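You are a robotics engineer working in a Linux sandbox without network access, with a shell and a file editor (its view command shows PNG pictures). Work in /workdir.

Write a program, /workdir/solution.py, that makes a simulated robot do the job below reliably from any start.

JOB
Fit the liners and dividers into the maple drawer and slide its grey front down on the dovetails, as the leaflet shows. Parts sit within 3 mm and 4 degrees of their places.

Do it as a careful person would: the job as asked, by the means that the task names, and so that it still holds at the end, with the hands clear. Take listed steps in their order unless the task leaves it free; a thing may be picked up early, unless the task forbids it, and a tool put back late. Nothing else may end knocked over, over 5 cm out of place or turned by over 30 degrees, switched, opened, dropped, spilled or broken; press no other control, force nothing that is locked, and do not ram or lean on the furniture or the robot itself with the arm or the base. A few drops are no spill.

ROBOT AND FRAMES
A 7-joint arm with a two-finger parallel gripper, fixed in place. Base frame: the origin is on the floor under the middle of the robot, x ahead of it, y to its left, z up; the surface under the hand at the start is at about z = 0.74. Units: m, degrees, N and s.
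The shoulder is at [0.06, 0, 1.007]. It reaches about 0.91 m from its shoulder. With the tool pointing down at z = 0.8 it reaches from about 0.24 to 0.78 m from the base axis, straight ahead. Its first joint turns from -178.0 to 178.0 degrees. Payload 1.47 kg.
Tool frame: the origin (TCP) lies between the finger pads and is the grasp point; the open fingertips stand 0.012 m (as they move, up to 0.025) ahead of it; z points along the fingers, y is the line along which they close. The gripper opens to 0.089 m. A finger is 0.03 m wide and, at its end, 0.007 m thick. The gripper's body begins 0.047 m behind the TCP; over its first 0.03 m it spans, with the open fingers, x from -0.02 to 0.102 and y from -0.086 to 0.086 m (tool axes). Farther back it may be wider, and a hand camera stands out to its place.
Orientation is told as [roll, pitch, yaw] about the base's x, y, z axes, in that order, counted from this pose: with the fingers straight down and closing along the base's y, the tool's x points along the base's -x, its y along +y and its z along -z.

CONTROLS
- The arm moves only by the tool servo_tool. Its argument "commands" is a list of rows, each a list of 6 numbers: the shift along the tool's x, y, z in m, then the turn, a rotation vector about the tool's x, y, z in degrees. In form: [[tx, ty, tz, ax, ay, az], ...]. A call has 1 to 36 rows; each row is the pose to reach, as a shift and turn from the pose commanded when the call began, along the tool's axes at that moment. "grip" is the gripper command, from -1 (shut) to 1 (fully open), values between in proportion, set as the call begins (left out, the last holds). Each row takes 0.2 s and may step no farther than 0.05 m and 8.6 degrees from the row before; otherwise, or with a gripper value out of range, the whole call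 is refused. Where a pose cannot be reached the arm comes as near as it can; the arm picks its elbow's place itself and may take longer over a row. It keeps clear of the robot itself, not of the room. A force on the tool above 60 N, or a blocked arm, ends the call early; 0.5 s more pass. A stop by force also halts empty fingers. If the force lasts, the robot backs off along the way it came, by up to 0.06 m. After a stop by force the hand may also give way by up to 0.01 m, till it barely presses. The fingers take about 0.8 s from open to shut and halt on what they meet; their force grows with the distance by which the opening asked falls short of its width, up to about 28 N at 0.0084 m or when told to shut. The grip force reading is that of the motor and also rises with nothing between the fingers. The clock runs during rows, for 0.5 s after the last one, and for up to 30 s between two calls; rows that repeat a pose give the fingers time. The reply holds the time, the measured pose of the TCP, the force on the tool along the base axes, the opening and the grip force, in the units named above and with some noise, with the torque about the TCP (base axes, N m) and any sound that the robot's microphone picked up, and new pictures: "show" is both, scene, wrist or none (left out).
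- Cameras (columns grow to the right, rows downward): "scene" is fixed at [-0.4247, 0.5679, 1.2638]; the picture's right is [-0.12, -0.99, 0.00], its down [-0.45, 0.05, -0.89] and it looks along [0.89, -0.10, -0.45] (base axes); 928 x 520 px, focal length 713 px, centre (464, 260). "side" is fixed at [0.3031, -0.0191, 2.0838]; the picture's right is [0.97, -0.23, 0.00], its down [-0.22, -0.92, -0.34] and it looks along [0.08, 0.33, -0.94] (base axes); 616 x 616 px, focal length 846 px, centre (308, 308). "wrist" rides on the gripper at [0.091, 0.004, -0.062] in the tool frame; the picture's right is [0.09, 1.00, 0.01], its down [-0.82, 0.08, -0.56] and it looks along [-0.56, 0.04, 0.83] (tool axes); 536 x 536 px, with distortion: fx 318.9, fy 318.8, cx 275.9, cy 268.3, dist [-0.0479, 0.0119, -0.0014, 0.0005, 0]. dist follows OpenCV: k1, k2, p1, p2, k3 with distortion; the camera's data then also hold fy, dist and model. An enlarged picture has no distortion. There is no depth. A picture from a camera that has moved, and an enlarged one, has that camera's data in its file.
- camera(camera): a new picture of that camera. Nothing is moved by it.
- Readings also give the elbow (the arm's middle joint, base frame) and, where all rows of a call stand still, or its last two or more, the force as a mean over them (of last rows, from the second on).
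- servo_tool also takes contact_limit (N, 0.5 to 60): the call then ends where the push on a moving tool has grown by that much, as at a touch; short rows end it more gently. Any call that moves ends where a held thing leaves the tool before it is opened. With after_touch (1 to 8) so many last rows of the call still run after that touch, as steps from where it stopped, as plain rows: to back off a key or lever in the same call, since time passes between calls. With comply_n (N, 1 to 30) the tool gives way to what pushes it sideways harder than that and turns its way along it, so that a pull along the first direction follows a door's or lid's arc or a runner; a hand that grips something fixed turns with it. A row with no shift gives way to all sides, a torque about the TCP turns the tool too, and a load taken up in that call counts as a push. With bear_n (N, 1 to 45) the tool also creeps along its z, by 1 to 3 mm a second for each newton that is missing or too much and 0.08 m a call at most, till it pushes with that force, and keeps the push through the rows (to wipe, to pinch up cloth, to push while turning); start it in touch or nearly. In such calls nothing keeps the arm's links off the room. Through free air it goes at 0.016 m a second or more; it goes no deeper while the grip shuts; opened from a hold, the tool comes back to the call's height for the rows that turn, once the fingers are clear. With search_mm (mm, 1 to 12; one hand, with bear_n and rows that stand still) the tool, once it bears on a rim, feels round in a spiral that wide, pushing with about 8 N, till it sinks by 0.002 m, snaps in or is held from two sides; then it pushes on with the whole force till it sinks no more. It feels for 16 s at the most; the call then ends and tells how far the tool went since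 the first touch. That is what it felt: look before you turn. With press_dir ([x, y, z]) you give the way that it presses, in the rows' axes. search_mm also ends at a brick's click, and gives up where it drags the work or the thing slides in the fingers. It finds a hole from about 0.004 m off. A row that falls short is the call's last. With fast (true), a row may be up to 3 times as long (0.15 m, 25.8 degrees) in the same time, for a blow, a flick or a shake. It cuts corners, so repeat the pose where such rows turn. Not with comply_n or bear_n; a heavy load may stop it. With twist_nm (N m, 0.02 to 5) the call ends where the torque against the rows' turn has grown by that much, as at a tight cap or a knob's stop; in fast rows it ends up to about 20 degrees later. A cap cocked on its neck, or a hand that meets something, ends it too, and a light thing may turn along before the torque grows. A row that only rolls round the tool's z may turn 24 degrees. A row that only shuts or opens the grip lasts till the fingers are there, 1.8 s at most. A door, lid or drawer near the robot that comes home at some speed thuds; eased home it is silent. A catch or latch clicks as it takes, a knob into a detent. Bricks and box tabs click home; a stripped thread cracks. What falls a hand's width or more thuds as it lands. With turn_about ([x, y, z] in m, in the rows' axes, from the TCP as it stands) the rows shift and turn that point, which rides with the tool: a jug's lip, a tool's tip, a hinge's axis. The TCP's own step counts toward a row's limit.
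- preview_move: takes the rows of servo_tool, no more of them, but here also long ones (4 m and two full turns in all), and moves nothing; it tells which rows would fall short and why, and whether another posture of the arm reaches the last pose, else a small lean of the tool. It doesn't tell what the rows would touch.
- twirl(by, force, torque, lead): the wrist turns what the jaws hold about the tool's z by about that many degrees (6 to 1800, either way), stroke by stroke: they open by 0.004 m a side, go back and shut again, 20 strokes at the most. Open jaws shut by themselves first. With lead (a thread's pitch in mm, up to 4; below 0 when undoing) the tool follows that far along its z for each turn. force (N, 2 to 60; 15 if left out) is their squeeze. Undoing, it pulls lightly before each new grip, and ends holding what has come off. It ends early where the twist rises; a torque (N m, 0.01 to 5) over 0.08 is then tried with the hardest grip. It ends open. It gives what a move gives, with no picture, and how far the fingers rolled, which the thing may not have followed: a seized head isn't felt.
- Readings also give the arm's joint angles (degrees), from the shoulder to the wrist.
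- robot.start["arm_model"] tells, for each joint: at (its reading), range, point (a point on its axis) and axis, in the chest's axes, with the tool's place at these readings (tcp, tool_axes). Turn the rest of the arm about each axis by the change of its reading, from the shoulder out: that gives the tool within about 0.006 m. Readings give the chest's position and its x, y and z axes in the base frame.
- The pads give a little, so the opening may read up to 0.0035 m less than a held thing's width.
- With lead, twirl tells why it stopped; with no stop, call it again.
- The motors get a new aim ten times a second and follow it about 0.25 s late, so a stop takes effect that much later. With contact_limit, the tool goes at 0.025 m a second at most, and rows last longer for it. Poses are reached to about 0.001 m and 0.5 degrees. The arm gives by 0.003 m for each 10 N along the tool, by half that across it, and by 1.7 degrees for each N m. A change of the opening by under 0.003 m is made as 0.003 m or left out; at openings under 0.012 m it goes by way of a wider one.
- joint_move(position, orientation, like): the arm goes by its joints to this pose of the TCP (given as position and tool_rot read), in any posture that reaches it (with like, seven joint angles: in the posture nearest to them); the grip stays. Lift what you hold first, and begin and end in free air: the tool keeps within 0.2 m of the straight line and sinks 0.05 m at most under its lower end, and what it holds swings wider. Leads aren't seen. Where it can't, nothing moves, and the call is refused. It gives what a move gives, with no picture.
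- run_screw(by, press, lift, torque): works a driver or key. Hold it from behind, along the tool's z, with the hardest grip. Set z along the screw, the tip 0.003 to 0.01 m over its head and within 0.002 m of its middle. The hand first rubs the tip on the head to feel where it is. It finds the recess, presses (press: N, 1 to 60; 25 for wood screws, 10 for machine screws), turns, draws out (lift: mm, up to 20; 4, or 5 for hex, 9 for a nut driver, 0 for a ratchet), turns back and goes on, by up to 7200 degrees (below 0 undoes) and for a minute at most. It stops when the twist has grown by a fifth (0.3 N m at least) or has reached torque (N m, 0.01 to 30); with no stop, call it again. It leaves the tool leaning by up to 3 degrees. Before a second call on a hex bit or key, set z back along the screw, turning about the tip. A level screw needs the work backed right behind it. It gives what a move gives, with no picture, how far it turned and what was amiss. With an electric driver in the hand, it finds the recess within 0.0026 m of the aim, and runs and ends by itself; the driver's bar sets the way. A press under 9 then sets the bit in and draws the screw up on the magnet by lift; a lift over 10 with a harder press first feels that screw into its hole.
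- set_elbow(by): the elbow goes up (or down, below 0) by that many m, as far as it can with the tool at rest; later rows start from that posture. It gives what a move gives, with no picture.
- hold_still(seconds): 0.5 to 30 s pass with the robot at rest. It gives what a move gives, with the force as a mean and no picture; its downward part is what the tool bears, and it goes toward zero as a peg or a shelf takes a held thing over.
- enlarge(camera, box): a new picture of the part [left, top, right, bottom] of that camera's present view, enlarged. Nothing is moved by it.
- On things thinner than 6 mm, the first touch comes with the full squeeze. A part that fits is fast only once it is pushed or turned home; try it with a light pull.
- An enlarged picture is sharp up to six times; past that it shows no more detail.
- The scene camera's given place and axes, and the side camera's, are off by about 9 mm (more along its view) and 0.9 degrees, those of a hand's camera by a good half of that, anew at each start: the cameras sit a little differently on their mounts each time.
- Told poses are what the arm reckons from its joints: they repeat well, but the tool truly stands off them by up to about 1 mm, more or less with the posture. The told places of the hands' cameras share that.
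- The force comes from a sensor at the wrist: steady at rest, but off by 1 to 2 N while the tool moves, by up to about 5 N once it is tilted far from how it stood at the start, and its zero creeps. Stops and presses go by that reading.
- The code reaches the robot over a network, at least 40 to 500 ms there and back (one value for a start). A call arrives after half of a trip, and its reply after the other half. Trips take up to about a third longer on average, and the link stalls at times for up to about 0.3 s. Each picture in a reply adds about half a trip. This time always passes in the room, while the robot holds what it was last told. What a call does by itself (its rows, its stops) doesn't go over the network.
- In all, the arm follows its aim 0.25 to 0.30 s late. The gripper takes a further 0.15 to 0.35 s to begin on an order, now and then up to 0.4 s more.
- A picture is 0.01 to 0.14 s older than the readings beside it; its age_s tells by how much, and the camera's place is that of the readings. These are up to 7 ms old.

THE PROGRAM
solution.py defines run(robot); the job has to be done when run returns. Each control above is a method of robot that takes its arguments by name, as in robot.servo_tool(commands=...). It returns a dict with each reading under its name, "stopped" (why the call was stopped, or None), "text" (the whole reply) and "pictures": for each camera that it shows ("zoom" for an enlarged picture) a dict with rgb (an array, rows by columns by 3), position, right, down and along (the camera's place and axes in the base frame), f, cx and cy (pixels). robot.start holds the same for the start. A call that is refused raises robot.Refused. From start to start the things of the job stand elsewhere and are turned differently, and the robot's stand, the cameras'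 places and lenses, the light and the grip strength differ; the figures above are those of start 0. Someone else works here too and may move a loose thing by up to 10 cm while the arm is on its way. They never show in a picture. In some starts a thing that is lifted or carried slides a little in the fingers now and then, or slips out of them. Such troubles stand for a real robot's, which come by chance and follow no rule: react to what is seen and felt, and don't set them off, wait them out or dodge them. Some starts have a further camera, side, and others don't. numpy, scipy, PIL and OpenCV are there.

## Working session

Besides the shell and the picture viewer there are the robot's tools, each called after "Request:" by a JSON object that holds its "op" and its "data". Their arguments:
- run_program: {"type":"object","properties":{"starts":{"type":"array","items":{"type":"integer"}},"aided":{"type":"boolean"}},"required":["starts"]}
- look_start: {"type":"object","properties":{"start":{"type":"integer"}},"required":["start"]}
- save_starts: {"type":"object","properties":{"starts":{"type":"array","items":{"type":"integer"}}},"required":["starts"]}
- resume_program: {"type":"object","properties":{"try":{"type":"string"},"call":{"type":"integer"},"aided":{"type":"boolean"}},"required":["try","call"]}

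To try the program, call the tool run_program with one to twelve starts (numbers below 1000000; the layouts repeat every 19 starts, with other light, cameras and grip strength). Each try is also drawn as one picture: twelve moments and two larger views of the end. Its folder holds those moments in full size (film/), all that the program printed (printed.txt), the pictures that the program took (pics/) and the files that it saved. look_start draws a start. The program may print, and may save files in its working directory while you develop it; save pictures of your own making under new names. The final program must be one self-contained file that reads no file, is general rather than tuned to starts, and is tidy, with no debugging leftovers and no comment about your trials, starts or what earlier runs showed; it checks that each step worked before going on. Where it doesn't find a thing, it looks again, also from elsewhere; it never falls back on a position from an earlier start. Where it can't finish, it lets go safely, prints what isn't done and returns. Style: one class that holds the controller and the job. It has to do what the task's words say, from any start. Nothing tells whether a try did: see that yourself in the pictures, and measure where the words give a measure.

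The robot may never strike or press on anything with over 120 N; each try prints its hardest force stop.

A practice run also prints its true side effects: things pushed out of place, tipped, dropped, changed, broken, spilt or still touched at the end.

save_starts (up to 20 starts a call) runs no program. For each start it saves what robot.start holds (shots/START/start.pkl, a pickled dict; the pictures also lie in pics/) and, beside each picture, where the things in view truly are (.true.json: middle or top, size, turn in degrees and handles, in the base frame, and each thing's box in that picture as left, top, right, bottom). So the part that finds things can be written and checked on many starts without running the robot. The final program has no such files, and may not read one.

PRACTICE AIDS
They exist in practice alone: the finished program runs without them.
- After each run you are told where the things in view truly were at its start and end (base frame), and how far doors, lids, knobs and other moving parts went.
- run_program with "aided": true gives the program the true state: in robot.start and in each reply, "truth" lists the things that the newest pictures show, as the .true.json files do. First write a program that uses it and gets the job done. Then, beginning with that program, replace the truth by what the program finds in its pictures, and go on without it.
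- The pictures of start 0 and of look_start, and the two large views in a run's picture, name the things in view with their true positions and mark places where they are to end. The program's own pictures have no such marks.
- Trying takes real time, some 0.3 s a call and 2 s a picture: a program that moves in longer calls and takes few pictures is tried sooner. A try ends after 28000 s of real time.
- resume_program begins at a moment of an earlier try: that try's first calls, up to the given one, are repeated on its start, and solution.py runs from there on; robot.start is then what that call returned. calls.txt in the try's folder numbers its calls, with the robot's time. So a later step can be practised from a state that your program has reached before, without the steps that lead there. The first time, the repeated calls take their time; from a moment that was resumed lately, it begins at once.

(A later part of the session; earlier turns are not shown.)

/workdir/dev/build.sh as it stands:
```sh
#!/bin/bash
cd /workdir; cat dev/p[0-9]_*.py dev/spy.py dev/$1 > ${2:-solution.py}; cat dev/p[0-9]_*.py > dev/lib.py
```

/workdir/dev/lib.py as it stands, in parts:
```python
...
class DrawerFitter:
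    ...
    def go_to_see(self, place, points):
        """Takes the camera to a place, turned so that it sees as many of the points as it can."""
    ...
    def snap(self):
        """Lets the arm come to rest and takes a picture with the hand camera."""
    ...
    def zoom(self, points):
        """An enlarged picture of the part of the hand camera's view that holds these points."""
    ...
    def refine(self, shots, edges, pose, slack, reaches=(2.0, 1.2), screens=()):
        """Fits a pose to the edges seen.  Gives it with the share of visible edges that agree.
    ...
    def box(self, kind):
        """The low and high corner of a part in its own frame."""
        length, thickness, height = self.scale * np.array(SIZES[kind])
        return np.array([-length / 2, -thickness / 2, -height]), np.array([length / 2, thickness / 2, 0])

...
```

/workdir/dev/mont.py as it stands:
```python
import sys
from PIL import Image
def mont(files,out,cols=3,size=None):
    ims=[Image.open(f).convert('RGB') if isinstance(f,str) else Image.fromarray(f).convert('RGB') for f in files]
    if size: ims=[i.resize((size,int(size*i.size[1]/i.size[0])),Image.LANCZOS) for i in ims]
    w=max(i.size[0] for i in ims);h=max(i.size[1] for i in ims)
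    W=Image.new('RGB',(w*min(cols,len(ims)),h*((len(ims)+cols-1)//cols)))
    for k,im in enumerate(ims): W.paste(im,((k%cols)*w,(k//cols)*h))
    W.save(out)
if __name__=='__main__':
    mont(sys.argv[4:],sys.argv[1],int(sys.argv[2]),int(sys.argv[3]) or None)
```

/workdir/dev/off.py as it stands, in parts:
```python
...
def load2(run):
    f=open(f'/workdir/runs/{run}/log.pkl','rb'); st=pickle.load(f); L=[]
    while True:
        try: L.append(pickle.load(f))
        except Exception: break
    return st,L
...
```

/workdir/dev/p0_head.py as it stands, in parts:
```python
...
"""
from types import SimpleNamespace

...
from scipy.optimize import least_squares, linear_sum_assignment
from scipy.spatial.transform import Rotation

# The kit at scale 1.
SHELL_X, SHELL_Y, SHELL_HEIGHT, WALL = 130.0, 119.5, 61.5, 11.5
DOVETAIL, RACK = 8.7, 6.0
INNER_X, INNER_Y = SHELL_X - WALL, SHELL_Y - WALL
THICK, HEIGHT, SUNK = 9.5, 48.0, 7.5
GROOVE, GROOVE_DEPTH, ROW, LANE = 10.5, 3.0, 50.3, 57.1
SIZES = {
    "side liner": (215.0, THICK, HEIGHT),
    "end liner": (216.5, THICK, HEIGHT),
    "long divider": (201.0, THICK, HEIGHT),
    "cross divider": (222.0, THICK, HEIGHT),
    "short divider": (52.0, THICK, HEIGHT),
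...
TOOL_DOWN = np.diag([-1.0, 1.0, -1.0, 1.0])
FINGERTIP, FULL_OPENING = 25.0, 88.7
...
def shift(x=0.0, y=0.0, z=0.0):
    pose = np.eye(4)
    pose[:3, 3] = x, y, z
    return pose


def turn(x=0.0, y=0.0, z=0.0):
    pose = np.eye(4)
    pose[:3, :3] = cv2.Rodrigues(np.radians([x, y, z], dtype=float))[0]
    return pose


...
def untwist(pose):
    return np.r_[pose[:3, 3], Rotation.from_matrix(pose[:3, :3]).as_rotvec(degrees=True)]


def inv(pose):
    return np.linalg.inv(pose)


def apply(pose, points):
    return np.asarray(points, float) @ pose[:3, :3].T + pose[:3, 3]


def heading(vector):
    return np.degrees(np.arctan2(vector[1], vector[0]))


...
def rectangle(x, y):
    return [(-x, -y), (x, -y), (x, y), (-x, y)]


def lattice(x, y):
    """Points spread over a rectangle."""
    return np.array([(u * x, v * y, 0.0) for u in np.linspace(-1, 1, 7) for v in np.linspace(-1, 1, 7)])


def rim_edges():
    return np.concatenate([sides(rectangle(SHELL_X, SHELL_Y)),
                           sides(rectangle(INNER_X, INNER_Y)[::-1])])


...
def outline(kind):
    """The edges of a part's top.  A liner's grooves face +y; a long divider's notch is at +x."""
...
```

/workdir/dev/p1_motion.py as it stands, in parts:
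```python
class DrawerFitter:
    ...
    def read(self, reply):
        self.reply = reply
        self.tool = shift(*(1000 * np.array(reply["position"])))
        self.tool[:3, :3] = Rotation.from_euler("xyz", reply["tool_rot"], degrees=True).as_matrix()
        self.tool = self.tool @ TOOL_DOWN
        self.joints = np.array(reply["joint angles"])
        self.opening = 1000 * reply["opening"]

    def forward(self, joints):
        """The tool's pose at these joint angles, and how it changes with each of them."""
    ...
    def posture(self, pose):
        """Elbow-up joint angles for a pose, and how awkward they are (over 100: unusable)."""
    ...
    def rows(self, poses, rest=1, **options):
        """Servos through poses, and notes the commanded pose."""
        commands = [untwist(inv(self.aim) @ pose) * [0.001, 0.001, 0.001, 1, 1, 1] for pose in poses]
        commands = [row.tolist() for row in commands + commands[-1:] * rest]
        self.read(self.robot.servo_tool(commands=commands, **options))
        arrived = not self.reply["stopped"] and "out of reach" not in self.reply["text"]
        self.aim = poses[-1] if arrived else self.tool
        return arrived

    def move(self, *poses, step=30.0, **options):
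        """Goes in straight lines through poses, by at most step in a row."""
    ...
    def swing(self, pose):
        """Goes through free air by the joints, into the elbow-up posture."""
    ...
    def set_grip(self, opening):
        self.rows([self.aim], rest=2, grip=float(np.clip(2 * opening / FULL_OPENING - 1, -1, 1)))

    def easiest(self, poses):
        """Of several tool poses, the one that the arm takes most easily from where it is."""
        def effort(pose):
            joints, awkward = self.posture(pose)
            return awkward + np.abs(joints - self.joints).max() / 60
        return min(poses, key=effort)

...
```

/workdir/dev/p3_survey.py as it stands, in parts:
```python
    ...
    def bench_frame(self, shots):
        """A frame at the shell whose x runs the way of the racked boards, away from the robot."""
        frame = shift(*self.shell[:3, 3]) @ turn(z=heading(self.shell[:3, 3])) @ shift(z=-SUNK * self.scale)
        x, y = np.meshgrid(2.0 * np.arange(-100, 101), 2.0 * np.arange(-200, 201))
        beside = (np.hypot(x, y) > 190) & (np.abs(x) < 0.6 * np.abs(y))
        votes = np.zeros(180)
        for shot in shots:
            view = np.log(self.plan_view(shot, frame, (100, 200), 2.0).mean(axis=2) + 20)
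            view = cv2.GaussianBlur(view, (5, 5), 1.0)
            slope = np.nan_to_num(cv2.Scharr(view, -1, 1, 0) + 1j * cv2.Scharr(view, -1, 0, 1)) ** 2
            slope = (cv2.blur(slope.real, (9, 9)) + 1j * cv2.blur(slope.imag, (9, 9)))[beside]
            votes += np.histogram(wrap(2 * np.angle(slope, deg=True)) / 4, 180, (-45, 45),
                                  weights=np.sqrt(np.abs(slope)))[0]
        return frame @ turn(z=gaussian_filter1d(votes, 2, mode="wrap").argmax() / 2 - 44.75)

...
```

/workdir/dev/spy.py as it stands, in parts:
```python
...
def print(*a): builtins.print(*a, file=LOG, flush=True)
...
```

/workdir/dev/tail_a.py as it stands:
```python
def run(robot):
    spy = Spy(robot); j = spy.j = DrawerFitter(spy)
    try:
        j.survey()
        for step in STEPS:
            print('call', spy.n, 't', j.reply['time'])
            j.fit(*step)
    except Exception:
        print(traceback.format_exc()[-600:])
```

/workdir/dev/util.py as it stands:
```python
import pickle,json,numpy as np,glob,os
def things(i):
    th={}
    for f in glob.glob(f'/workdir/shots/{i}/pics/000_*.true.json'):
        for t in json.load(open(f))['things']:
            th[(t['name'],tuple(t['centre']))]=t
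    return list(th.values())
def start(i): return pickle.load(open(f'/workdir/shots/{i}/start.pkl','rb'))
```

View /workdir/pics/m.png

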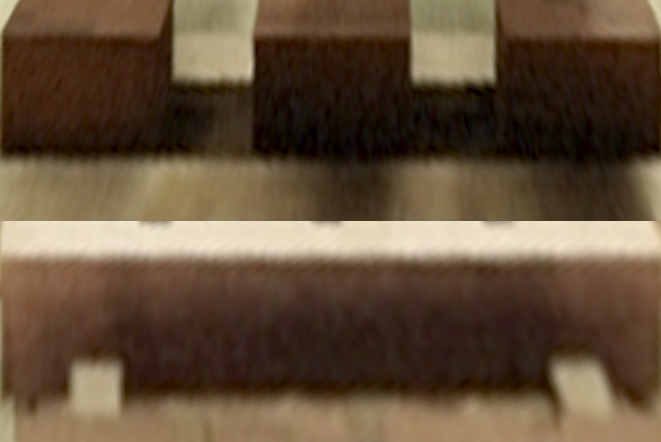

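```bash
cd /workdir; python - <<'E'
s=open('dev/p0_head.py').read()
s=s.replace('THICK, HEIGHT, SUNK = 9.5, 48.0, 7.5','THICK, HEIGHT, SUNK = 9.5, 48.0, 3.5')
open('dev/p0_head.py','w').write(s)
s=open('dev/p3_survey.py').read()
s=s.replace('''        frame = shift(*self.shell[:3, 3]) @ turn(z=heading(self.shell[:3, 3])) @ shift(z=-SUNK * self.scale)
''','''        frame = shift(*self.shell[:3, 3]) @ turn(z=heading(self.shell[:3, 3]))
        frame = frame @ shift(z=RACK + (HEIGHT - SHELL_HEIGHT) * self.scale)
''')
open('dev/p3_survey.py','w').write(s)
s=open('dev/p1_motion.py').read()
s=s.replace('''        self.aim = poses[-1] if arrived else self.tool
''','''        steady = np.abs(untwist(inv(poses[-1]) @ self.tool)[3:]).max() < 1
        self.aim = (poses[-1] if arrived or steady else self.tool).copy()
        if not arrived:
            self.aim[:3, 3] = self.tool[:3, 3]
''')
s=s.replace('''        self.opening = 1000 * reply["opening"]
''','''        self.opening = 1000 * reply["opening"]
        self.wrench = np.r_[reply.get("mean force", reply["contact_force"]), reply["ft_torque"]]
''')
open('dev/p1_motion.py','w').write(s)
E
cat > dev/p4_job.py <<'E'
    # Going about

    def overhead(self, pose):
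        """The pose above at carrying height, moved toward the middle of the arm's reach if need be."""
        pose = shift(z=self.shell[2, 3] + 140 - pose[2, 3]) @ pose
        outward = np.r_[pose[:2, 3], 0] / np.linalg.norm(pose[:2, 3])
        step = shift(*(8 * np.sign(520 - pose[:3, 3] @ outward) * outward))
        for _ in range(12):
            if self.posture(pose)[1] < 40:
                break
            pose = step @ pose
        return pose

    def rise(self):
        """Goes straight up till the hand and its load are clear of the kit, then to carrying height."""
        clear = self.shell[2, 3] + 85 - self.aim[2, 3]
        if clear > -50:
            self.move(shift(z=max(clear, 0)) @ self.aim, self.overhead(self.aim))

    def travel(self, pose):
        """Goes over to a pose that lies above the kit."""
        self.rise()
        if not self.swing(self.overhead(pose)):
            raise RuntimeError("the arm could not get there")
        self.move(shift(z=max(self.shell[2, 3] + 85 - pose[2, 3], 0)) @ pose, pose)

    def feel(self, pose):
        """Goes to a nearby pose and gives the force and torque at rest there."""
        self.rows([pose], rest=2)
        return self.wrench

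    def lower(self, floor, zero, limit, pace=0.8):
        """Sinks to a height, or till the tool bears more than limit, and tells whether it does."""
        creep = 0
        while self.aim[2, 3] > floor + 0.01:
            if creep:
                self.feel(shift(z=-0.5) @ self.aim)
                creep -= 1
            else:
                drop = min(self.aim[2, 3] - floor, 29.5 * pace)
                creep = 0 if self.move(shift(z=-drop) @ self.aim, step=pace, contact_limit=limit) else 6
            print('     z %.1f' % (self.tool[2, 3] - floor), creep, (self.wrench - zero)[:3] @ self.tool[:3, :3], (self.wrench - zero)[3:] @ self.tool[:3, :3])
            if self.wrench[2] - zero[2] > limit:
                return True
        return False

    # Watching the drawer

    def fitted(self):
        return [part for part in self.parts if part.seat is not None]

    def free_edges(self, part):
        """The edges of a fitted part that neither a wall nor another part abuts."""
        edges = outline(part.kind)
        middle = edges.mean(axis=1)
        free = (np.abs(middle[:, 0]) < SIZES[part.kind][0] / 2 - 1) | (part.kind == "front")
        return edges[free & ((middle[:, 1] > 0) | ("liner" not in part.kind))]

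    def drawer_edges(self):
        return np.concatenate([rim_edges()] + [apply(part.seat, self.free_edges(part) * self.scale) / self.scale
                                               for part in self.fitted()])

    def inspect(self):
        """Measures from above where the shell stands and where the fitted parts stand in it."""
        self.rise()
        self.go_to_see(apply(self.shell, [0, 0, 250]), apply(self.shell, lattice(145, 135)))
        shots = [self.snap()]
        shots += [self.zoom(apply(self.shell @ shift(x, y), lattice(72, 68))) for x, y in rectangle(68, 62)]
        before = self.shell
        self.shell, agree = self.refine(shots, rim_edges(), self.shell, (3, 3, 0, 0, 0, 2), (4.0, 2.0, 1.2))
        print('inspect', untwist(inv(before) @ self.shell)[[0, 1, 5]], round(agree, 2))
        for part in self.fitted():
            pose, agree = self.refine(shots, self.free_edges(part), self.shell @ part.seat, (1, 1, 0, 0, 0, 0.5))
            part.seat = inv(self.shell) @ pose
            print('   ', part.kind, untwist(inv(part.planned) @ part.seat)[[0, 1, 5]], round(agree, 2))

    def seat_for(self, kind, planned):
        """The planned seat, moved as the parts have moved whose grooves hold it."""
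        crossings = []
        for part in self.fitted():
            other = inv(planned) @ part.planned
            half, other_half = self.box(kind)[1][0], self.box(part.kind)[1][0]
            if abs(other[1, 0]) > 0.9 and abs(other[0, 3]) < half + THICK and abs(other[1, 3]) < other_half:
                point = [other[0, 3], 0, 0]
                moved = apply(inv(planned) @ part.seat @ inv(other), point) - point
                crossings.append((point[0], *moved[:2]))
        if not crossings:
            return planned
        at, along, across = np.transpose(crossings)
        slope = np.polyfit(at, across, 1)[0]
        across = across - slope * at
        return planned @ shift((along.max() + along.min()) / 2, (across.max() + across.min()) / 2) @ turn(z=np.degrees(slope))

    # Taking a part

    def crowded(self, part):
        """On which side of a part (1, -1 or 0 for none) the tall front leaves the hand no room."""
        front = self.parts[-1]
        x, y, _ = (inv(part.pose) @ front.pose)[:3, 3]
        return int(np.sign(y)) if part is not front and abs(y) < 65 and abs(x) < 190 else 0

    def choose(self, kind, seat):
        """A loose part of this kind, the tool's pose on it, and its seat the better way round."""
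        offset = {"cross divider": LANE / 2 * self.scale, "short divider": 0, "front": 0}.get(kind, 26)
        flips = (0, 180) if kind in ("cross divider", "short divider") else (0,)
        options = []
        for part in self.parts:
            if part.kind == kind and part.seat is None:
                crowded = abs(self.crowded(part))
                depth = 11 if crowded else 23 if kind == "short divider" else 28
                for way, flip, lean in product((0, 180), flips, (0,) if crowded else (0, 10, 20)):
                    hold = (turn(z=way) @ TOOL_DOWN @ shift(offset, 0, depth / 2) @ turn(y=lean)
                            @ shift(z=depth / 2 - FINGERTIP))
                    poses = part.pose @ hold, self.shell @ seat @ turn(z=flip) @ hold
                    cost = sum(self.posture(shift(z=up) @ pose)[1] for pose in poses for up in (0, 80))
                    options.append((cost + 2 * lean + 1000 * crowded, part, hold, seat @ turn(z=flip)))
        return min(options, key=lambda option: option[0])[1:]

    def pick(self, part, hold):
        thickness = 2 * self.box(part.kind)[1][1]
        self.travel(self.overhead(part.pose @ hold))
        self.set_grip(thickness + 8)
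        for k in range(2):
            before = part.pose
            part.pose, agree = self.refine([self.snap()], outline(part.kind), part.pose, (3, 3, 0, 0, 0, 2), (3.0, 2.0, 1.2))
            print(' look', untwist(inv(before) @ part.pose)[[0, 1, 5]], round(agree, 2))
            self.move(shift(z=42) @ part.pose @ hold)
        zero = self.feel(self.aim)
        side = self.crowded(part)
        pose = part.pose @ shift(y=-side) @ turn(x=8 * side)
        self.move(shift(z=42 - 24 * abs(side)) @ pose @ hold)
        if side:
            self.move(shift(z=6) @ pose @ hold, step=1.5, contact_limit=5)
            pose = part.pose @ shift(y=-5 * side) @ turn(x=8 * side)
            self.move(shift(z=6) @ pose @ hold, step=1)
            self.lower((pose @ hold)[2, 3] - 4, zero, 1.5, 0.5)
            self.feel(shift(z=1) @ self.aim)
        else:
            self.lower((pose @ hold)[2, 3], zero, 4, 3)
        self.held = inv(self.aim) @ pose
        self.set_grip(0)
        print(' shut', self.opening, self.reply['grasp_force'], self.feel(self.aim) - zero, untwist(self.held @ hold))
        self.snap(), self.zoom(apply(self.tool @ shift(55, 0, self.held[2, 3]), lattice(40, 10)))
        self.move(pose @ shift(z=25) @ inv(self.held), part.pose @ shift(0, -9 * side, 55) @ inv(self.held), step=4)
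        print(' lifted', self.opening, self.wrench - zero)
        return self.opening > thickness / 2

    def insert(self, part, seat):
        entry = (SHELL_HEIGHT if part.kind == "front" else HEIGHT + SUNK) * self.scale
        half = self.box(part.kind)[1][0]

        def tool(up, offset=(0, 0, 0)):
            return (self.shell @ seat @ shift(offset[0], offset[1], up) @ turn(z=np.degrees(offset[2] / half))
                    @ inv(self.held))
        self.travel(tool(entry + 28))
        for k in range(2):
            before, shot = self.shell, self.snap()
            self.aim = shot.tool
            shots = [shot, self.zoom(apply(self.shell @ seat, lattice(half + 20, 70)))]
            screens = [(part.kind, shift(z=-slid) @ shot.tool @ self.held) for slid in (0, 20)]
            self.shell, agree = self.refine(shots, self.drawer_edges(), self.shell, (2, 2, 0, 0, 0, 1), (2.5, 1.2), screens)
            print(' align', untwist(inv(before @ seat) @ self.shell @ seat)[[0, 1, 5]], round(agree, 2), self.opening, self.joints)
            self.move(tool(entry + 28))
        zero = self.feel(self.aim)
        rng = np.random.default_rng(0)
        gaps = rng.normal(size=(3000, 3)) * rng.choice([0.35, 0.9], (3000, 1)) * (1.3, 1, 0.6)
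        belief, offset = np.ones(len(gaps)), np.zeros(3)

        def passes(offset, at):
            miss = offset - gaps
            along = miss[..., 0] * np.sign(at) if abs(at) > 0.7 and part.kind != "front" else np.abs(miss[..., 0])
            return expit((0.6 - along) / 0.12) * expit((0.5 - np.abs(miss[..., 1] + at * miss[..., 2])) / 0.12)

        for attempt in range(14):
            bears = self.lower(tool(-4)[2, 3], zero, 2.0)
            up = self.tool[2, 3] - tool(0)[2, 3]
            load = self.wrench - zero
            frame = self.shell @ seat
            at = (inv(self.held)[0, 3] - 1000 * (load[3:] @ frame[:3, 1]) / load[2]) / half
            print('  try', offset, 'up %.1f at %.2f' % (up, at), bears, self.opening, untwist(inv(frame) @ self.tool @ self.held))
            if not bears:
                raise RuntimeError("lost")
            if up < 22:
                break
            belief *= 1 - 0.95 * passes(offset, np.clip(at, -1, 1))
            trials = gaps[rng.choice(len(gaps), 150, p=belief / belief.sum()), None]
            offset = trials[np.argmax((passes(trials, -1) * passes(trials, 1)) @ belief), 0]
            self.rows([shift(z=3) @ self.aim, shift(z=3) @ self.aim, tool(up + 2.5, offset)], rest=2)
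        else:
            raise RuntimeError("blocked")
        self.snap()
        self.set_grip(2 * self.box(part.kind)[1][1] + 6)
        self.held = None
        self.move(shift(z=36) @ self.aim, step=10)

    def push_home(self, seat):
        """Slides a standing liner against its wall with the fingers' edges, low down."""
        face = self.shell @ seat @ shift(0, THICK / 2 * self.scale + 16, FINGERTIP - 1 - HEIGHT * self.scale)
        home = self.easiest([face @ turn(z=way) @ TOOL_DOWN for way in (90, -90)])

        def tool(gap):
            return shift(*(gap * face[:3, 1])) @ home
        self.travel(shift(z=60) @ tool(26))
        self.set_grip(60)
        self.move(tool(26), step=4, contact_limit=6)
        zero = self.feel(self.aim)
        self.move(tool(3), step=2)
        for gap in (1, 0, -1, -2, -3):
            f = self.feel(tool(gap)) - zero
            print('  push', gap, f[:3] @ face[:3, :3], (self.tool - home)[:3, 3] @ face[:3, :3])
            if f[:3] @ face[:3, 1] > 1.5:
                break
        self.move(tool(8), step=4)

    def fit(self, kind, x, y, yaw):
        top = (SIZES["front"][2] - SHELL_HEIGHT if kind == "front" else -SUNK) * self.scale
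        for _ in range(4):
            part, hold, planned = self.choose(kind, shift(x * self.scale, y * self.scale, top) @ turn(z=yaw))
            seat = self.seat_for(kind, planned)
            print('==', kind, untwist(inv(planned) @ seat)[[0, 1, 5]], 'from', untwist(inv(self.bench) @ part.pose)[[0, 1, 2, 5]])
            if self.pick(part, hold):
                break
        self.insert(part, seat @ shift(y=19 if "liner" in kind else 0))
        if "liner" in kind:
            self.push_home(planned)
        part.seat, part.planned = seat, planned
        self.inspect()
E
python - <<'E'
s=open('/workdir/dev/p0_head.py').read()
s=s.replace('from types','from itertools import product\nfrom types').replace('import Rotation\n','import Rotation\nfrom scipy.special import expit\n')
open('/workdir/dev/p0_head.py','w').write(s)
E
dev/build.sh tail_a.py
```

```text
(no output)
```

Request:
{"op": "run_program", "data": {"starts": [11,1,2], "aided": true}}

```text
start 11: the program ran to its end; ended at 1244 s after 663 calls; force stops 0; side effects: none; picture: runs/011_start11/film.png
truly, at the start (base frame, m): open drawer shell middle [0.348, 0.308, 0.76], turned -46.0 degrees; grey drawer front middle [0.179, 0.591, 0.784], turned -143.0 degrees; side liner middle [0.281, 0.458, 0.759], turned 37.0 degrees; end liner middle [0.259, 0.487, 0.759], turned -143.0 degrees; side liner middle [0.531, 0.132, 0.759], turned -143.0 degrees; end liner middle [0.508, 0.162, 0.759], turned -143.0 degrees; long divider middle [0.236, 0.517, 0.759], turned 37.0 degrees; long divider middle [0.575, 0.074, 0.759], turned 37.0 degrees; long divider middle [0.553, 0.103, 0.759], turned 37.0 degrees; cross divider middle [0.214, 0.546, 0.759], turned -143.0 degrees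; short divider middle [0.515, -0.03, 0.759], turned 37.0 degrees; short divider middle [0.573, 0.013, 0.759], turned 37.0 degrees; short divider middle [0.635, 0.061, 0.759], turned 37.0 degrees; short divider middle [0.698, 0.109, 0.759], turned 37.0 degrees; drawer leaflet middle [0.583, 0.457, 0.863], turned -52.0 degrees
truly, at the end (base frame, m): open drawer shell middle [0.348, 0.309, 0.76], turned -47.0 degrees; grey drawer front middle [0.251, 0.218, 0.779], turned -46.0 degrees; side liner middle [0.426, 0.233, 0.763], turned 43.0 degrees; end liner middle [0.423, 0.38, 0.763], turned 133.0 degrees; side liner middle [0.276, 0.392, 0.763], turned -137.0 degrees; end liner middle [0.279, 0.245, 0.763], turned -47.0 degrees; long divider middle [0.389, 0.273, 0.763], turned 43.0 degrees; long divider middle [0.351, 0.312, 0.763], turned 43.0 degrees; long divider middle [0.313, 0.352, 0.763], turned 43.0 degrees; cross divider middle [0.386, 0.345, 0.763], turned -46.0 degrees; short divider middle [0.373, 0.22, 0.763], turned -47.0 degrees; short divider middle [0.37, 0.293, 0.763], turned 134.0 degrees; short divider middle [0.297, 0.299, 0.763], turned 133.0 degrees; short divider middle [0.294, 0.372, 0.763], turned 133.0 degrees; drawer leaflet middle [0.583, 0.457, 0.863], turned -52.0 degrees

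start 1: the program ran to its end; ended at 1194 s after 679 calls; force stops 0; side effects: none; picture: runs/011_start1/film.png
truly, at the start (base frame, m): open drawer shell middle [0.387, 0.347, 0.764], turned -61.0 degrees; grey drawer front middle [0.184, 0.631, 0.789], turned -143.0 degrees; side liner middle [0.286, 0.497, 0.763], turned 37.0 degrees; end liner middle [0.241, 0.556, 0.763], turned 37.0 degrees; side liner middle [0.263, 0.527, 0.763], turned 37.0 degrees; end liner middle [0.219, 0.586, 0.763], turned 37.0 degrees; long divider middle [0.578, 0.112, 0.763], turned 37.0 degrees; long divider middle [0.533, 0.171, 0.763], turned 37.0 degrees; long divider middle [0.556, 0.141, 0.763], turned 37.0 degrees; cross divider middle [0.511, 0.2, 0.763], turned 37.0 degrees; short divider middle [0.512, 0.004, 0.763], turned 37.0 degrees; short divider middle [0.575, 0.051, 0.763], turned 37.0 degrees; short divider middle [0.638, 0.099, 0.763], turned 37.0 degrees; short divider middle [0.7, 0.146, 0.763], turned 37.0 degrees; drawer leaflet middle [0.6, 0.517, 0.867], turned -59.0 degrees
truly, at the end (base frame, m): open drawer shell middle [0.388, 0.345, 0.764], turned -62.0 degrees; grey drawer front middle [0.27, 0.282, 0.783], turned -62.0 degrees; side liner middle [0.443, 0.25, 0.767], turned 28.0 degrees; end liner middle [0.304, 0.3, 0.767], turned -62.0 degrees; side liner middle [0.34, 0.443, 0.767], turned -152.0 degrees; end liner middle [0.479, 0.394, 0.767], turned 118.0 degrees; long divider middle [0.417, 0.298, 0.767], turned 28.0 degrees; long divider middle [0.366, 0.395, 0.767], turned 28.0 degrees; long divider middle [0.392, 0.346, 0.767], turned 28.0 degrees; cross divider middle [0.434, 0.369, 0.767], turned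 118.0 degrees; short divider middle [0.387, 0.252, 0.767], turned 118.0 degrees; short divider middle [0.405, 0.322, 0.767], turned 118.0 degrees; short divider middle [0.337, 0.348, 0.767], turned 118.0 degrees; short divider middle [0.352, 0.419, 0.767], turned 119.0 degrees; drawer leaflet middle [0.6, 0.517, 0.867], turned -59.0 degrees

start 2: the program ran to its end; ended at 891 s after 480 calls; force stops 0; side effects: w cross is still touched; picture: runs/011_start2/film.png
truly, at the start (base frame, m): open drawer shell middle [0.36, 0.17, 0.763], turned 17.0 degrees; grey drawer front middle [0.326, 0.522, 0.788], turned -168.0 degrees; side liner middle [0.361, 0.354, 0.762], turned 12.0 degrees; end liner middle [0.345, 0.428, 0.762], turned 12.0 degrees; side liner middle [0.338, 0.465, 0.762], turned 12.0 degrees; end liner middle [0.353, 0.391, 0.762], turned 12.0 degrees; long divider middle [0.436, -0.008, 0.762], turned 12.0 degrees; long divider middle [0.444, -0.045, 0.762], turned 12.0 degrees; long divider middle [0.452, -0.082, 0.762], turned 12.0 degrees; cross divider middle [0.459, -0.118, 0.762], turned 12.0 degrees; short divider middle [0.352, -0.189, 0.762], turned 12.0 degrees; short divider middle [0.43, -0.173, 0.762], turned 12.0 degrees; short divider middle [0.508, -0.156, 0.762], turned 12.0 degrees; short divider middle [0.587, -0.14, 0.762], turned 12.0 degrees; black lead plug middle [0.556, -0.262, 0.739], turned -83.0 degrees; black lead middle [0.418, -0.306, 0.735]
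truly, at the end (base frame, m): open drawer shell middle [0.359, 0.171, 0.763], turned 17.0 degrees; grey drawer front middle [0.326, 0.522, 0.788], turned -168.0 degrees; side liner middle [0.252, 0.142, 0.766], turned -73.0 degrees; end liner middle [0.328, 0.271, 0.766], turned -163.0 degrees; side liner middle [0.464, 0.208, 0.766], turned 107.0 degrees; end liner middle [0.388, 0.079, 0.766], turned 17.0 degrees; long divider middle [0.411, 0.191, 0.766], turned 107.0 degrees; long divider middle [0.358, 0.175, 0.766], turned 107.0 degrees; long divider middle [0.305, 0.159, 0.766], turned 107.0 degrees; cross divider middle [0.342, 0.221, 0.801], turned 17.0 degrees; short divider middle [0.352, -0.189, 0.762], turned 12.0 degrees; short divider middle [0.43, -0.173, 0.762], turned 12.0 degrees; short divider middle [0.508, -0.156, 0.762], turned 12.0 degrees; short divider middle [0.587, -0.14, 0.762], turned 12.0 degrees; drawer leaflet middle [0.677, 0.192, 0.865], turned -77.0 degrees
```

```bash
cd /workdir; grep -v "^    \|^call\|look\|lifted" runs/011_start11/log.txt | tail -n +7 | cut -c1-120 | sed 's/  */ /g' | sed 's/^\( align.*\) \[.*/\1/' | head -120
```

```text
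== side liner [0. 0. 0.] from [ 9.4 -250.6 0.16 -179.99]
 shut 9.2 27.6 [ 0.15 -0.03 0.01 0. 0.07 -0.01] [0. 0. 0. 0. 0. 0.]
 align [ 0.25 0.31 -0.03] 0.94 9.2
 align [0.26 0.04 0.03] 0.91 9.2
 try [0. 0. 0.] up 0.1 at 0.46 True 9.2 [-0.71 0.49 0.07 0.1 0.1 0.24]
 push 1 [-0.05 0.1 -0.02] [-0.02 0.81 0.16]
 push 0 [ 0.03 0.25 -0.05] [-0.29 0.1 -0.04]
 push -1 [-0.14 1.38 0.08] [-0.05 -0.96 0.16]
 push -2 [0.12 1.48 0.1 ] [-0.18 -1.53 0.06]
 push -3 [-0.03 1.49 0.16] [ 0.13 -2.79 0.26]
inspect [-2.59 0.54 -0.25] 0.99
== side liner [0. 0. 0.] from [ 8.15 158.67 -0.31 -0.04]
 shut 9.2 27.9 [ 0.06 -0.52 3.34 -0.03 0.04 0.03] [-0.44 0.2 10.04 0. 0. -0. ]
 align [0.06 0.54 0.02] 0.92 9.2
 align [0.18 0.14 0. ] 0.93 9.2
 try [0. 0. 0.] up 1.2 at 0.81 True 9.2 [-0.36 0.26 1.09 -0. -0.2 -0.24]
 push 1 [-0.13 0.22 0. ] [0.45 1.17 0.06]
 push 0 [-0.07 0.1 -0.01] [-0.22 0.02 0.26]
 push -1 [-0.04 0.06 -0.03] [-0.63 -0.84 0.36]
 push -2 [-0.19 1.52 0.14] [ 0.31 -1.45 0.46]
inspect [ 0.32 -0.23 -0.05] 1.0
== end liner [-0.02 -0.19 0. ] from [ 9.39 -213.63 0.15 -179.99]
 shut 9.2 27.9 [-0.08 0.01 0.16 -0.02 0.04 0. ] [ 0. -0. 0. 0. 0. 0.]
 align [ 1.02 -0.03 0. ] 0.98 9.2
 align [-0.27 0.03 -0.01] 0.97 9.2
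 try [0. 0. 0.] up 0.4 at -0.44 True 9.2 [0.4 0.57 0.42 0.3 0. 0.02]
 push 1 [-0.05 0.06 -0.1 ] [0.56 1. 0.46]
 push 0 [ 0.09 0.19 -0.07] [-0.13 0.28 0.66]
 push -1 [ 0.49 2.04 -0.09] [-0.4 -0.01 0.76]
inspect [-0.45 -0.36 0.04] 0.99
== end liner [-0.04 0.11 0.01] from [ 8.15 195.73 -0.24 179.97]
 shut 9.2 28.3 [ 0.16 -0.05 0.27 0.03 -0.01 0. ] [-0. -0. 0. 0. 0. 0.]
 align [ 0.08 -0.17 0.01] 0.98 9.2
 align [-0.01 -0.02 0.02] 1.0 9.2
 try [0. 0. 0.] up 0.2 at -1.01 True 9.2 [-0.05 -0.38 0.22 0. 0. 0.04]
 push 1 [ 0.03 0.26 -0.08] [-0.27 0.91 -0.04]
 push 0 [-0.08 0.25 -0.14] [-0.47 0.13 -0.04]
 push -1 [-0.72 2.33 0.29] [-0.02 -0.56 -0.24]
inspect [-0.13 0.52 -0.04] 0.99
== long divider [0.02 0.04 0.19] from [ 9.45 -287.61 0.06 -0.03]
 shut 9.2 27.7 [-0.1 0.02 0.24 -0.01 0.01 0. ] [-0. -0. 0. 0. 0. -0.]
 align [-0.19 0.17 0.02] 1.0 9.2
 align [-0.17 -0.13 0. ] 1.0 9.2
 try [0. 0. 0.] up -0.2 at 0.65 True 9.2 [ 0.16 -0.71 -0.18 0.2 0. 0.38]
inspect [ 0.39 0.59 -0. ] 0.98
== long divider [0.01 0.08 0.25] from [ 9.42 -324.54 0.17 -0.03]
 shut 9.2 27.6 [ 0.18 0. 0.35 0.01 0.01 -0.01] [ 0. -0. 0. 0. 0. -0.]
 align [-0.43 0.5 0.07] 0.99 9.2
 align [ 0.11 -0.12 -0.01] 0.99 9.2
 try [0. 0. 0.] up 0.1 at -0.63 True 9.2 [ 0.65 0.07 0.03 -0. -0.2 -0.04]
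inspect [ 0.14 0.26 -0.03] 1.0
== long divider [0.02 0.24 0.13] from [ 8.23 232.75 -0.13 -0.03]
 shut 9.2 28.0 [ 0.04 -0.09 0.21 -0.01 -0.02 0. ] [-0. 0. 0. 0. 0. -0.]
 align [0.15 0.64 0.02] 0.98 9.2
 align [-0.08 -0.08 0.02] 0.97 9.2
 try [0. 0. 0.] up 0.3 at 0.08 True 9.2 [-0.3 -0.06 0.36 0.4 0.1 -0.02]
inspect [ 0.6 0.01 -0.05] 1.0
== cross divider [ 0.48 -0.15 -0.05] from [ 8.32 269.77 0.08 -0.02]
 shut 9.2 27.8 [ 0.07 0.17 0.1 -0.04 0.02 0.01] [ 0.28 -0.25 -2.61 0. 0. -0. ]
 align [-0.06 0.54 -0.02] 0.99 9.2
 align [ 0.08 -0. 0.01] 0.99 9.2
 try [0. 0. 0.] up 44.4 at -0.97 True 9.2 [-0.15 -0.57 44.66 0. 0.5 -0.08]
 try [ 0.21 -0.08 0.14] up 42.6 at -0.37 True 9.2 [ 1.08 0.46 42.72 -0.1 0.2 0.02]
 try [ 0.12 0.48 -0.1 ] up 0.0 at 0.90 True 9.2 [ 0.11 0.15 -0.07 -0. -0.2 -0.08]
inspect [ 1.34 0.32 -0.19] 1.0
== short divider [-0.24 0.1 -0.05] from [ 128.1 -371.04 -0.1 0.05]
 shut 9.2 28.1 [-0.09 -0.06 0.13 -0.01 -0.06 0.01] [ 0. 0. 0. 0. 0. -0.]
 align [-0.21 0.1 -0.06] 0.99 9.2
 align [ 0.01 -0. 0. ] 0.99 9.2
 try [0. 0. 0.] up -0.1 at 0.77 True 9.2 [-0.65 -0.62 -0.08 0. 0. -0.04]
inspect [-0.58 0.33 0.06] 1.0
== short divider [-0.05 -0.02 -0.43] from [ 49.31 -371.24 -0.59 -0.02]
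 shut 9.2 27.5 [ 0.06 0.03 0.03 0.02 -0.02 0.01] [0. 0. 0. 0. 0. 0.]
 align [-0.85 0.1 -0.02] 1.0 9.2
 align [ 0.23 -0.12 -0. ] 1.0 9.2
 try [0. 0. 0.] up -0.5 at -0.64 True 9.2 [-0.08 -0.22 -0.48 0. 0. 0.01]
inspect [-0.49 0.08 0. ] 1.0
== short divider [-0.13 0.2 0.39] from [ -29.42 -371.33 -0.71 -0.03]
 shut 9.2 27.5 [ 0.02 -0.07 -0.02 0.02 0.01 0.01] [ 0. 0. 0. 0. 0. -0.]
 align [-0.13 0.18 -0. ] 0.98 9.2
 align [-0.16 0.05 0.03] 0.98 9.2
 try [0. 0. 0.] up -0.6 at 0.98 True 9.2 [ 0.3 -0.43 -0.58 -0. -0.1 -0.24]
inspect [-0.24 0.26 -0.04] 1.0
== short divider [-0.36 -0.26 -0.55] from [-101.83 -370.91 -0.93 -0.34]
 shut 9.2 28.0 [ 0.01 0.06 0.18 0. -0.01 0. ] [-0. 0. 0. 0. 0. -0.]
 align [0. 0.41 0.09] 0.99 9.2
 align [ 0.23 0.24 -0.03] 0.99 9.2
 try [0. 0. 0.] up -1.3 at 0.76 True 9.2 [-0.06 0.82 -1.28 0.1 -0. -0.23]
inspect [-0.01 -0.61 -0.06] 1.0
== front [0. 0. 0.] from [ 8.46 313.77 50.95 179.99]
 shut 17.6 28.2 [ 0.21 -0.15 0.23 0.04 -0.04 0.01] [0. 0. 0. 0. 0. 0.]
 align [0.42 0.06 0.03] 1.0 17.6
 align [-0.13 0.17 0. ] 1.0 17.6
 try [0. 0. 0.] up 0.1 at -1.19 True 17.6 [ 0.51 -1.01 0.09 0. 0. 0.15]
inspect [-0.38 -0.31 -0.1 ] 1.0
```

```bash
cd /workdir; tail -14 runs/011_start11/log.txt;  awk '/== cross/{f=1} f' runs/011_start2/log.txt | cut -c1-120 | sed 's/  */ /g' | head -40; grep "try" runs/011_start2/log.txt | tail -12 | sed 's/  */ /g'; grep -B9 "== cross" runs/011_start2/log.txt
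```

```text
inspect [-0.38 -0.31 -0.1 ] 1.0
    end liner [-0.38  0.33  0.03] 1.0
    end liner [-0.26  0.27  0.03] 1.0
    side liner [-0.21  0.15  0.03] 1.0
    side liner [ 0.1   0.17 -0.04] 1.0
    cross divider [ 0.48 -0.13  0.14] 0.97
    long divider [ 0.02 -0.15 -0.26] 0.99
    long divider [ 0.06 -0.34 -0.32] 0.98
    long divider [ 0.82  0.07 -0.23] 0.99
    short divider [-0.24  0.11 -0.43] 1.0
    short divider [-0.35  1.02 -0.37] 1.0
    short divider [-0.05 -0.25 -0.52] 0.96
    short divider [-0.13 -0.31 -0.05] 0.92
    front [ 0.23 -0.57  0.08] 1.0
== cross divider [0.14 0.21 0.15] from [ 11.43 -307.22 0.02 -0.48]
 look [ 1.4 -0.31 -0.06] 0.97
 look [1.18 0.38 0.14] 0.97
 z 0.0 0 [0.25 0.03 0.24] [ 0.03 -0.05 0. ]
 shut 9.2 28.2 [ 0.08 -0.03 0.04 0.02 0.07 -0.01] [0. 0. 0. 0. 0. 0.]
 lifted 9.2 [ 0.15 0.02 -0.84 0.03 0.04 0. ]
 align [-0.24 0.35 0.05] 0.99 9.2 [ 34.8 -6.8 1.7 142.9 0.4 44. 18.9]
 align [ 0.15 -0.11 -0. ] 0.98 9.2 [ 34.8 -6.9 1.7 143.1 0.4 43.9 19. ]
 z 59.5 0 [ 0.05 -0.09 -0.09] [-0.01 -0.01 0. ]
 z 45.9 6 [ 0.64 -0.32 -1.39] [-0.02 -0.17 0.01]
 z 45.9 5 [ 0.31 -0.32 -1.2 ] [-0.03 -0.2 0.01]
 z 45.4 4 [ 0.44 -0.18 -1.83] [ 0. -0.24 0.01]
 z 45.1 3 [ 0.66 -0.19 -1.89] [ 0. -0.24 0.01]
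 z 44.6 2 [ 0.88 -0.17 -1.96] [-0.01 -0.23 0.01]
 z 43.9 1 [ 1.06 -0.04 -1.85] [ 0.03 -0.25 0.01]
 z 43.4 0 [ 1.05 0.07 -1.86] [ 0.03 -0.24 -0. ]
 z 30.6 6 [ 0.3 0.1 -1.79] [ 0.01 -0.25 -0.01]
 z 30.7 5 [ 0.43 0.17 -1.05] [ 0.05 -0.14 -0.01]
 z 30.5 4 [ 0.47 0.22 -2.68] [ 0.01 -0.13 -0.01]
 try [0. 0. 0.] up 26.5 at -0.20 True 9.2 [ 0.45 0.25 26.46 -0.1 0. -0.05]
 z 30.6 6 [ 0.03 0.33 -0.99] [ 0.03 -0.06 -0.01]
 z 30.5 5 [ 0.07 0.24 -0.64] [ 0.07 0.12 -0.01]
 z 30.5 4 [ 0.11 0.5 -2.82] [0.05 0.09 0.01]
 try [ 0.06 0.19 -0.04] up 26.5 at 0.54 True 9.6 [ 0.08 0.15 26.32 -0.1 -0.3 -0.05]
 z 30.8 6 [ 0.12 0.04 -0.59] [-0.01 0.01 0.01]
 z 30.8 5 [ 0.15 0.16 -0.43] [-0. -0.03 -0. ]
 z 30.7 4 [ 0.06 0.26 -2.8 ] [0.02 0.05 0. ]
 try [-0.55 -0.4 0.06] up 26.7 at 0.41 True 9.2 [-0.18 -0.71 26.52 -0.1 -0.3 -0.05]
 z 30.6 6 [ 0.28 0.19 -0.99] [ 0.01 -0.04 -0. ]
 z 30.6 5 [ 0.43 0.04 -0.58] [-0. -0.05 -0. ]
 z 30.3 4 [ 1.23 0.88 -2.6 ] [-0. 0.07 0.03]
 try [ 0.51 -0.34 -0.06] up 26.3 at 0.51 True 9.2 [ 0.33 0.28 26.12 -0.2 -0.3 -0.05]
 z 30.7 6 [ 0.37 0.22 -0.49] [ 0.04 -0.01 -0.01]
 z 30.7 5 [ 0.27 0.2 -0.4 ] [ 0.04 -0.01 -0.01]
 z 30.6 4 [ 0.24 0.55 -2.71] [0.08 0.06 0. ]
 try [-0.52 0.41 0.08] up 26.6 at 0.45 True 9.2 [-0.62 0.58 26.42 -0.1 -0.3 -0.05]
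 z 30.5 6 [ 0.46 -0.07 -0.49] [-0. -0.06 -0.01]
 z 30.5 5 [ 0.44 0.07 -0.53] [ 0.01 -0.08 -0.01]
 z 30.4 4 [ 0.31 0.1 -2.52] [0.01 0.01 0. ]
 try [0.67 0.22 0.14] up 26.4 at 0.30 True 9.2 [ 0.62 0.19 26.22 -0.1 -0.3 -0.05]
 try [-0.55 -0.4 0.06] up 26.7 at 0.41 True 9.2 [-0.18 -0.71 26.52 -0.1 -0.3 -0.05]
 try [ 0.51 -0.34 -0.06] up 26.3 at 0.51 True 9.2 [ 0.33 0.28 26.12 -0.2 -0.3 -0.05]
 try [-0.52 0.41 0.08] up 26.6 at 0.45 True 9.2 [-0.62 0.58 26.42 -0.1 -0.3 -0.05]
 try [0.67 0.22 0.14] up 26.4 at 0.30 True 9.2 [ 0.62 0.19 26.22 -0.1 -0.3 -0.05]
 try [-1.43 0.05 -0.02] up 26.4 at 0.02 True 9.2 [-0.83 0.22 26.22 -0.1 -0.3 -0.05]
 try [ 0.14 -0.91 0.02] up 26.4 at 0.27 True 9.2 [ 0.02 -1.4 26.22 -0.1 -0.3 -0.05]
 try [0.06 0.82 0.2 ] up 26.5 at 0.44 True 9.2 [ 0.03 1.32 26.32 -0.2 -0.3 -0.05]
 try [1.29 0.69 0.14] up 26.3 at 0.69 True 9.2 [ 0.98 1.02 26.12 -0.1 -0.3 -0.05]
 try [-1.35 -0.92 -0.04] up 26.5 at 0.26 True 9.2 [-1.21 -1.34 26.32 -0. -0.3 -0.05]
 try [-1.19 1.01 -0.01] up 26.7 at 0.49 True 9.2 [-1.2 1.08 26.52 -0.2 -0.3 -0.05]
 try [ 1.37 -0.59 -0.35] up 26.2 at 0.67 True 9.2 [ 0.6 -0.22 26.02 -0.2 -0.3 -0.05]
 try [0.57 1.64 0.22] up 26.2 at -0.17 True 9.2 [ 1.04 1.22 26.02 -0.2 -0.3 -0.05]
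inspect [ 0.03 -0.38  0.01] 1.0
    end liner [ 0.51  0.32 -0.11] 1.0
    end liner [-0.25  0.22  0.03] 1.0
    side liner [0.2  0.09 0.  ] 1.0
    side liner [0.33 0.18 0.03] 1.0
    long divider [ 0.51 -0.53  0.17] 0.9
    long divider [-0.03 -0.53  0.18] 0.97
    long divider [ 0.38 -0.25  0.24] 1.0
call 384 t 736.1
== cross divider [0.14 0.21 0.15] from [  11.43 -307.22    0.02   -0.48]
```

```bash
cd /workdir; ls -l --time-style=full-iso runs/011_start*/{log.txt,solution.py} | cut -c24-; ls runs/011_start1/pics | grep -c png; python - <<'E'
import sys; sys.path.insert(0,'/workdir/dev')
from off import *
from collections import Counter
for r in ('011_start11','011_start1'):
    st,L=load2(r); E={};T=Counter();C=Counter();t0=0
    for n,l in enumerate(L[:-1]):
        key='/'.join(l[0].split('/')[1:3]); C[key]+=1
        if l[3] and 'position' in l[3]:
            T[key]+=l[3]['time']-t0; t0=l[3]['time']
            s=L[n+1][4]
            if not l[3]['stopped'] and 'insert/snap' not in l[0]: E.setdefault('/'.join(l[0].split('/')[1:4]),[]).append(untwist(inv(s['aim'])@s['tool']))
    print(r,{k:(round(v),C[k]) for k,v in T.most_common(16)})
    for k in ('insert/feel/rows','insert/lower/move','pick/snap/rows','insert/move/rows','pick/lower/move'): print('  ',k,len(E[k]),np.mean(E[k],0),np.std(E[k],0))
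st,L=load2('011_start2')
for n in range(440,462):
    l=L[n];s=L[n+1][4]; print(n,l[0][11:],len(l[2]['commands']),untwist(inv(L[440][4]['aim'])@s['aim'])[[0,1,2,5]],untwist(inv(L[440][4]['aim'])@s['tool'])[[0,1,2,5]],(l[3]['stopped'] or '')[:17],(l[3]['stopped'] or '')[75:])
E
grep "try" runs/011_start1/log.txt | cut -c1-44 | sed 's/  */ /g' | tr '\n' ';'
```

```text
t 19704 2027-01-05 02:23:15.823584965 +0000 runs/011_start1/log.txt
t 47071 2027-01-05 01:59:34.838015702 +0000 runs/011_start1/solution.py
t 18734 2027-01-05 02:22:25.295582834 +0000 runs/011_start11/log.txt
t 47071 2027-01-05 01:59:35.076474533 +0000 runs/011_start11/solution.py
t 14022 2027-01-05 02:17:27.596819069 +0000 runs/011_start2/log.txt
t 47071 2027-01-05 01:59:34.397957347 +0000 runs/011_start2/solution.py
210
011_start11 {'insert/lower': (384, 107), 'pick/move': (115, 54), 'pick/travel': (92, 26), 'insert/travel': (74, 39), 'insert/move': (63, 39), 'pick/lower': (59, 19), 'pick/set_grip': (47, 26), 'insert/snap': (45, 39), 'pick/snap': (43, 39), 'push_home/move': (36, 12), 'pick/feel': (35, 27), 'inspect/go_to_see': (32, 13), 'go_to_see/swing': (30, 8), 'push_home/feel': (25, 19), 'push_home/travel': (24, 12), 'inspect/rise': (24, 13)}
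   insert/feel/rows 13 [-0.09  0.07 -0.07  0.02  0.01 -0.  ] [0.38 0.32 0.3  0.14 0.14 0.19]
   insert/lower/move 37 [-0.07  0.06 -0.18  0.06 -0.   -0.  ] [0.35 0.33 0.33 0.16 0.15 0.19]
   pick/snap/rows 39 [ 0.03 -0.06 -0.07 -0.01  0.    0.02] [0.22 0.24 0.32 0.15 0.1  0.13]
   insert/move/rows 39 [-0.11 -0.03  0.01 -0.01  0.01 -0.02] [0.41 0.37 0.33 0.18 0.15 0.2 ]
   pick/lower/move 11 [ 0.07 -0.04  0.09 -0.01 -0.02  0.02] [0.16 0.23 0.3  0.15 0.08 0.14]
011_start1 {'insert/lower': (393, 120), 'pick/move': (108, 54), 'pick/travel': (87, 27), 'insert/travel': (72, 39), 'insert/move': (57, 39), 'pick/lower': (51, 13), 'pick/set_grip': (44, 26), 'insert/snap': (40, 39), 'pick/snap': (40, 39), 'push_home/move': (35, 12), 'pick/feel': (33, 27), 'push_home/feel': (27, 22), 'insert/set_grip': (24, 13), 'go_to_see/swing': (24, 8), 'push_home/travel': (23, 12), 'inspect/go_to_see': (23, 13)}
   insert/feel/rows 13 [-0.1  -0.25  0.12 -0.07  0.06  0.04] [0.44 0.42 0.41 0.21 0.2  0.23]
   insert/lower/move 38 [-0.06 -0.01  0.02  0.01  0.06  0.03] [0.33 0.36 0.32 0.21 0.22 0.23]
   pick/snap/rows 39 [-0.12  0.03 -0.05  0.04 -0.04 -0.01] [0.27 0.23 0.26 0.13 0.07 0.15]
   insert/move/rows 39 [ 0.04 -0.05 -0.   -0.06  0.04 -0.  ] [0.51 0.43 0.4  0.18 0.21 0.22]
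   pick/lower/move 13 [-0.17 -0.06  0.07  0.05 -0.04 -0.03] [0.24 0.24 0.31 0.13 0.07 0.17]
440 rows 5 [-1.82 -0.02 -3.4   0.08] [-1.87 -0.06 -2.7   0.12]  
441 lower/move/rows 31 [-1.43 -0.13 -1.    0.08] [-1.43 -0.13 -1.    0.12] stopped in row 5: e commanded pose now lies on the row's line, as far along as the tool got
442 lower/feel/rows 3 [-1.43 -0.13 -0.5   0.08] [-1.43 -0.13 -1.    0.12]  
443 lower/feel/rows 3 [-1.43 -0.13  0.    0.08] [-1.21 -0.17 -0.9   0.12]  
444 rows 5 [-0.24  0.94 -3.4   0.06] [-0.48  1.53 -3.2   0.12]  
445 lower/move/rows 31 [-0.48  1.53 -1.    0.06] [-0.48  1.53 -1.    0.12] stopped in row 5: e commanded pose now lies on the row's line, as far along as the tool got
446 lower/feel/rows 3 [-0.48  1.53 -0.5   0.06] [-0.48  1.53 -1.    0.12]  
447 lower/feel/rows 3 [-0.48  1.53  0.    0.06] [-0.35  1.46 -0.9   0.12]  
448 rows 5 [-0.33 -0.85 -3.4  -0.03] [-0.53 -1.   -3.3   0.12]  
449 lower/move/rows 31 [ 0.07 -1.23 -1.   -0.03] [ 0.07 -1.23 -1.    0.12] stopped in row 6: e commanded pose now lies on the row's line, as far along as the tool got
450 lower/feel/rows 3 [ 0.07 -1.23 -0.5  -0.03] [ 0.2  -1.3  -1.    0.12]  
451 lower/feel/rows 3 [ 0.07 -1.23  0.   -0.03] [-0.34 -1.26 -1.    0.12]  
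452 rows 5 [ 0.91 -0.69 -3.5   0.  ] [ 0.17 -0.89 -3.2   0.12]  
453 lower/move/rows 31 [ 0.39 -0.92 -0.9   0.  ] [ 0.39 -0.92 -0.9   0.12] stopped in row 6: e commanded pose now lies on the row's line, as far along as the tool got
454 lower/feel/rows 3 [ 0.39 -0.92 -0.4   0.  ] [ 0.39 -0.92 -0.9   0.12]  
455 lower/feel/rows 3 [ 0.39 -0.92  0.1   0.  ] [ 0.61 -0.96 -0.8   0.12]  
456 rows 5 [-1.74  0.96 -3.3   0.1 ] [-1.66  0.63 -3.    0.12]  
457 lower/move/rows 31 [-1.66  0.95 -1.    0.1 ] [-1.66  0.95 -1.    0.12] stopped in row 5: e commanded pose now lies on the row's line, as far along as the tool got
458 lower/feel/rows 3 [-1.66  0.95 -0.5   0.1 ] [-1.66  0.95 -1.    0.12]  
459 lower/feel/rows 3 [-1.66  0.95  0.    0.1 ] [-1.59  1.39 -1.    0.12]  
460 rows 5 [-1.57 -0.98 -3.5   0.08] [-1.5  -0.89 -3.8   0.12]  
461 lower/move/rows 31 [-1.31 -0.51 -1.1   0.08] [-1.31 -0.51 -1.1   0.12] stopped in row 5: e commanded pose now lies on the row's line, as far along as the tool got
 try [0. 0. 0.] up 0.5 at -0.68 True 9.1 [ ; try [0. 0. 0.] up 0.3 at -1.13 True 9.1 [ ; try [0. 0. 0.] up 0.5 at 1.16 True 9.1 [-0; try [0. 0. 0.] up -0.0 at 0.92 True 9.1 [-; try [0. 0. 0.] up -0.1 at -2.18 True 9.1 [; try [0. 0. 0.] up 0.1 at 1.02 True 9.1 [ 0; try [0. 0. 0.] up -0.4 at 0.79 True 9.1 [ ; try [0. 0. 0.] up 45.6 at -1.14 True 9.1 [; try [ 0.36 0.11 -0.09] up 45.3 at -0.94 T; try [-0.13 -0.62 0.18] up 45.4 at -1.18 T; try [ 0.62 -0.26 0.11] up 45.2 at -1.00 T; try [-0.05 0.66 -0.35] up 45.3 at -0.83 T; try [1.18 0.55 0.04] up 45.2 at -1.09 True; try [ 0.45 -0.97 0.46] up 45.7 at -1.25 T; try [ 1.01 0.92 -0.45] up -0.4 at -0.56 T; try [0. 0. 0.] up 0.1 at -0.24 True 9.1 [ ; try [0. 0. 0.] up 0.4 at -2.41 True 9.1 [-; try [0. 0. 0.] up 0.5 at 0.83 True 9.1 [-0; try [0. 0. 0.]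 up -0.7 at 0.73 True 9.1 [-; try [0. 0. 0.] up 0.7 at 0.59 True 17.6 [-;
```

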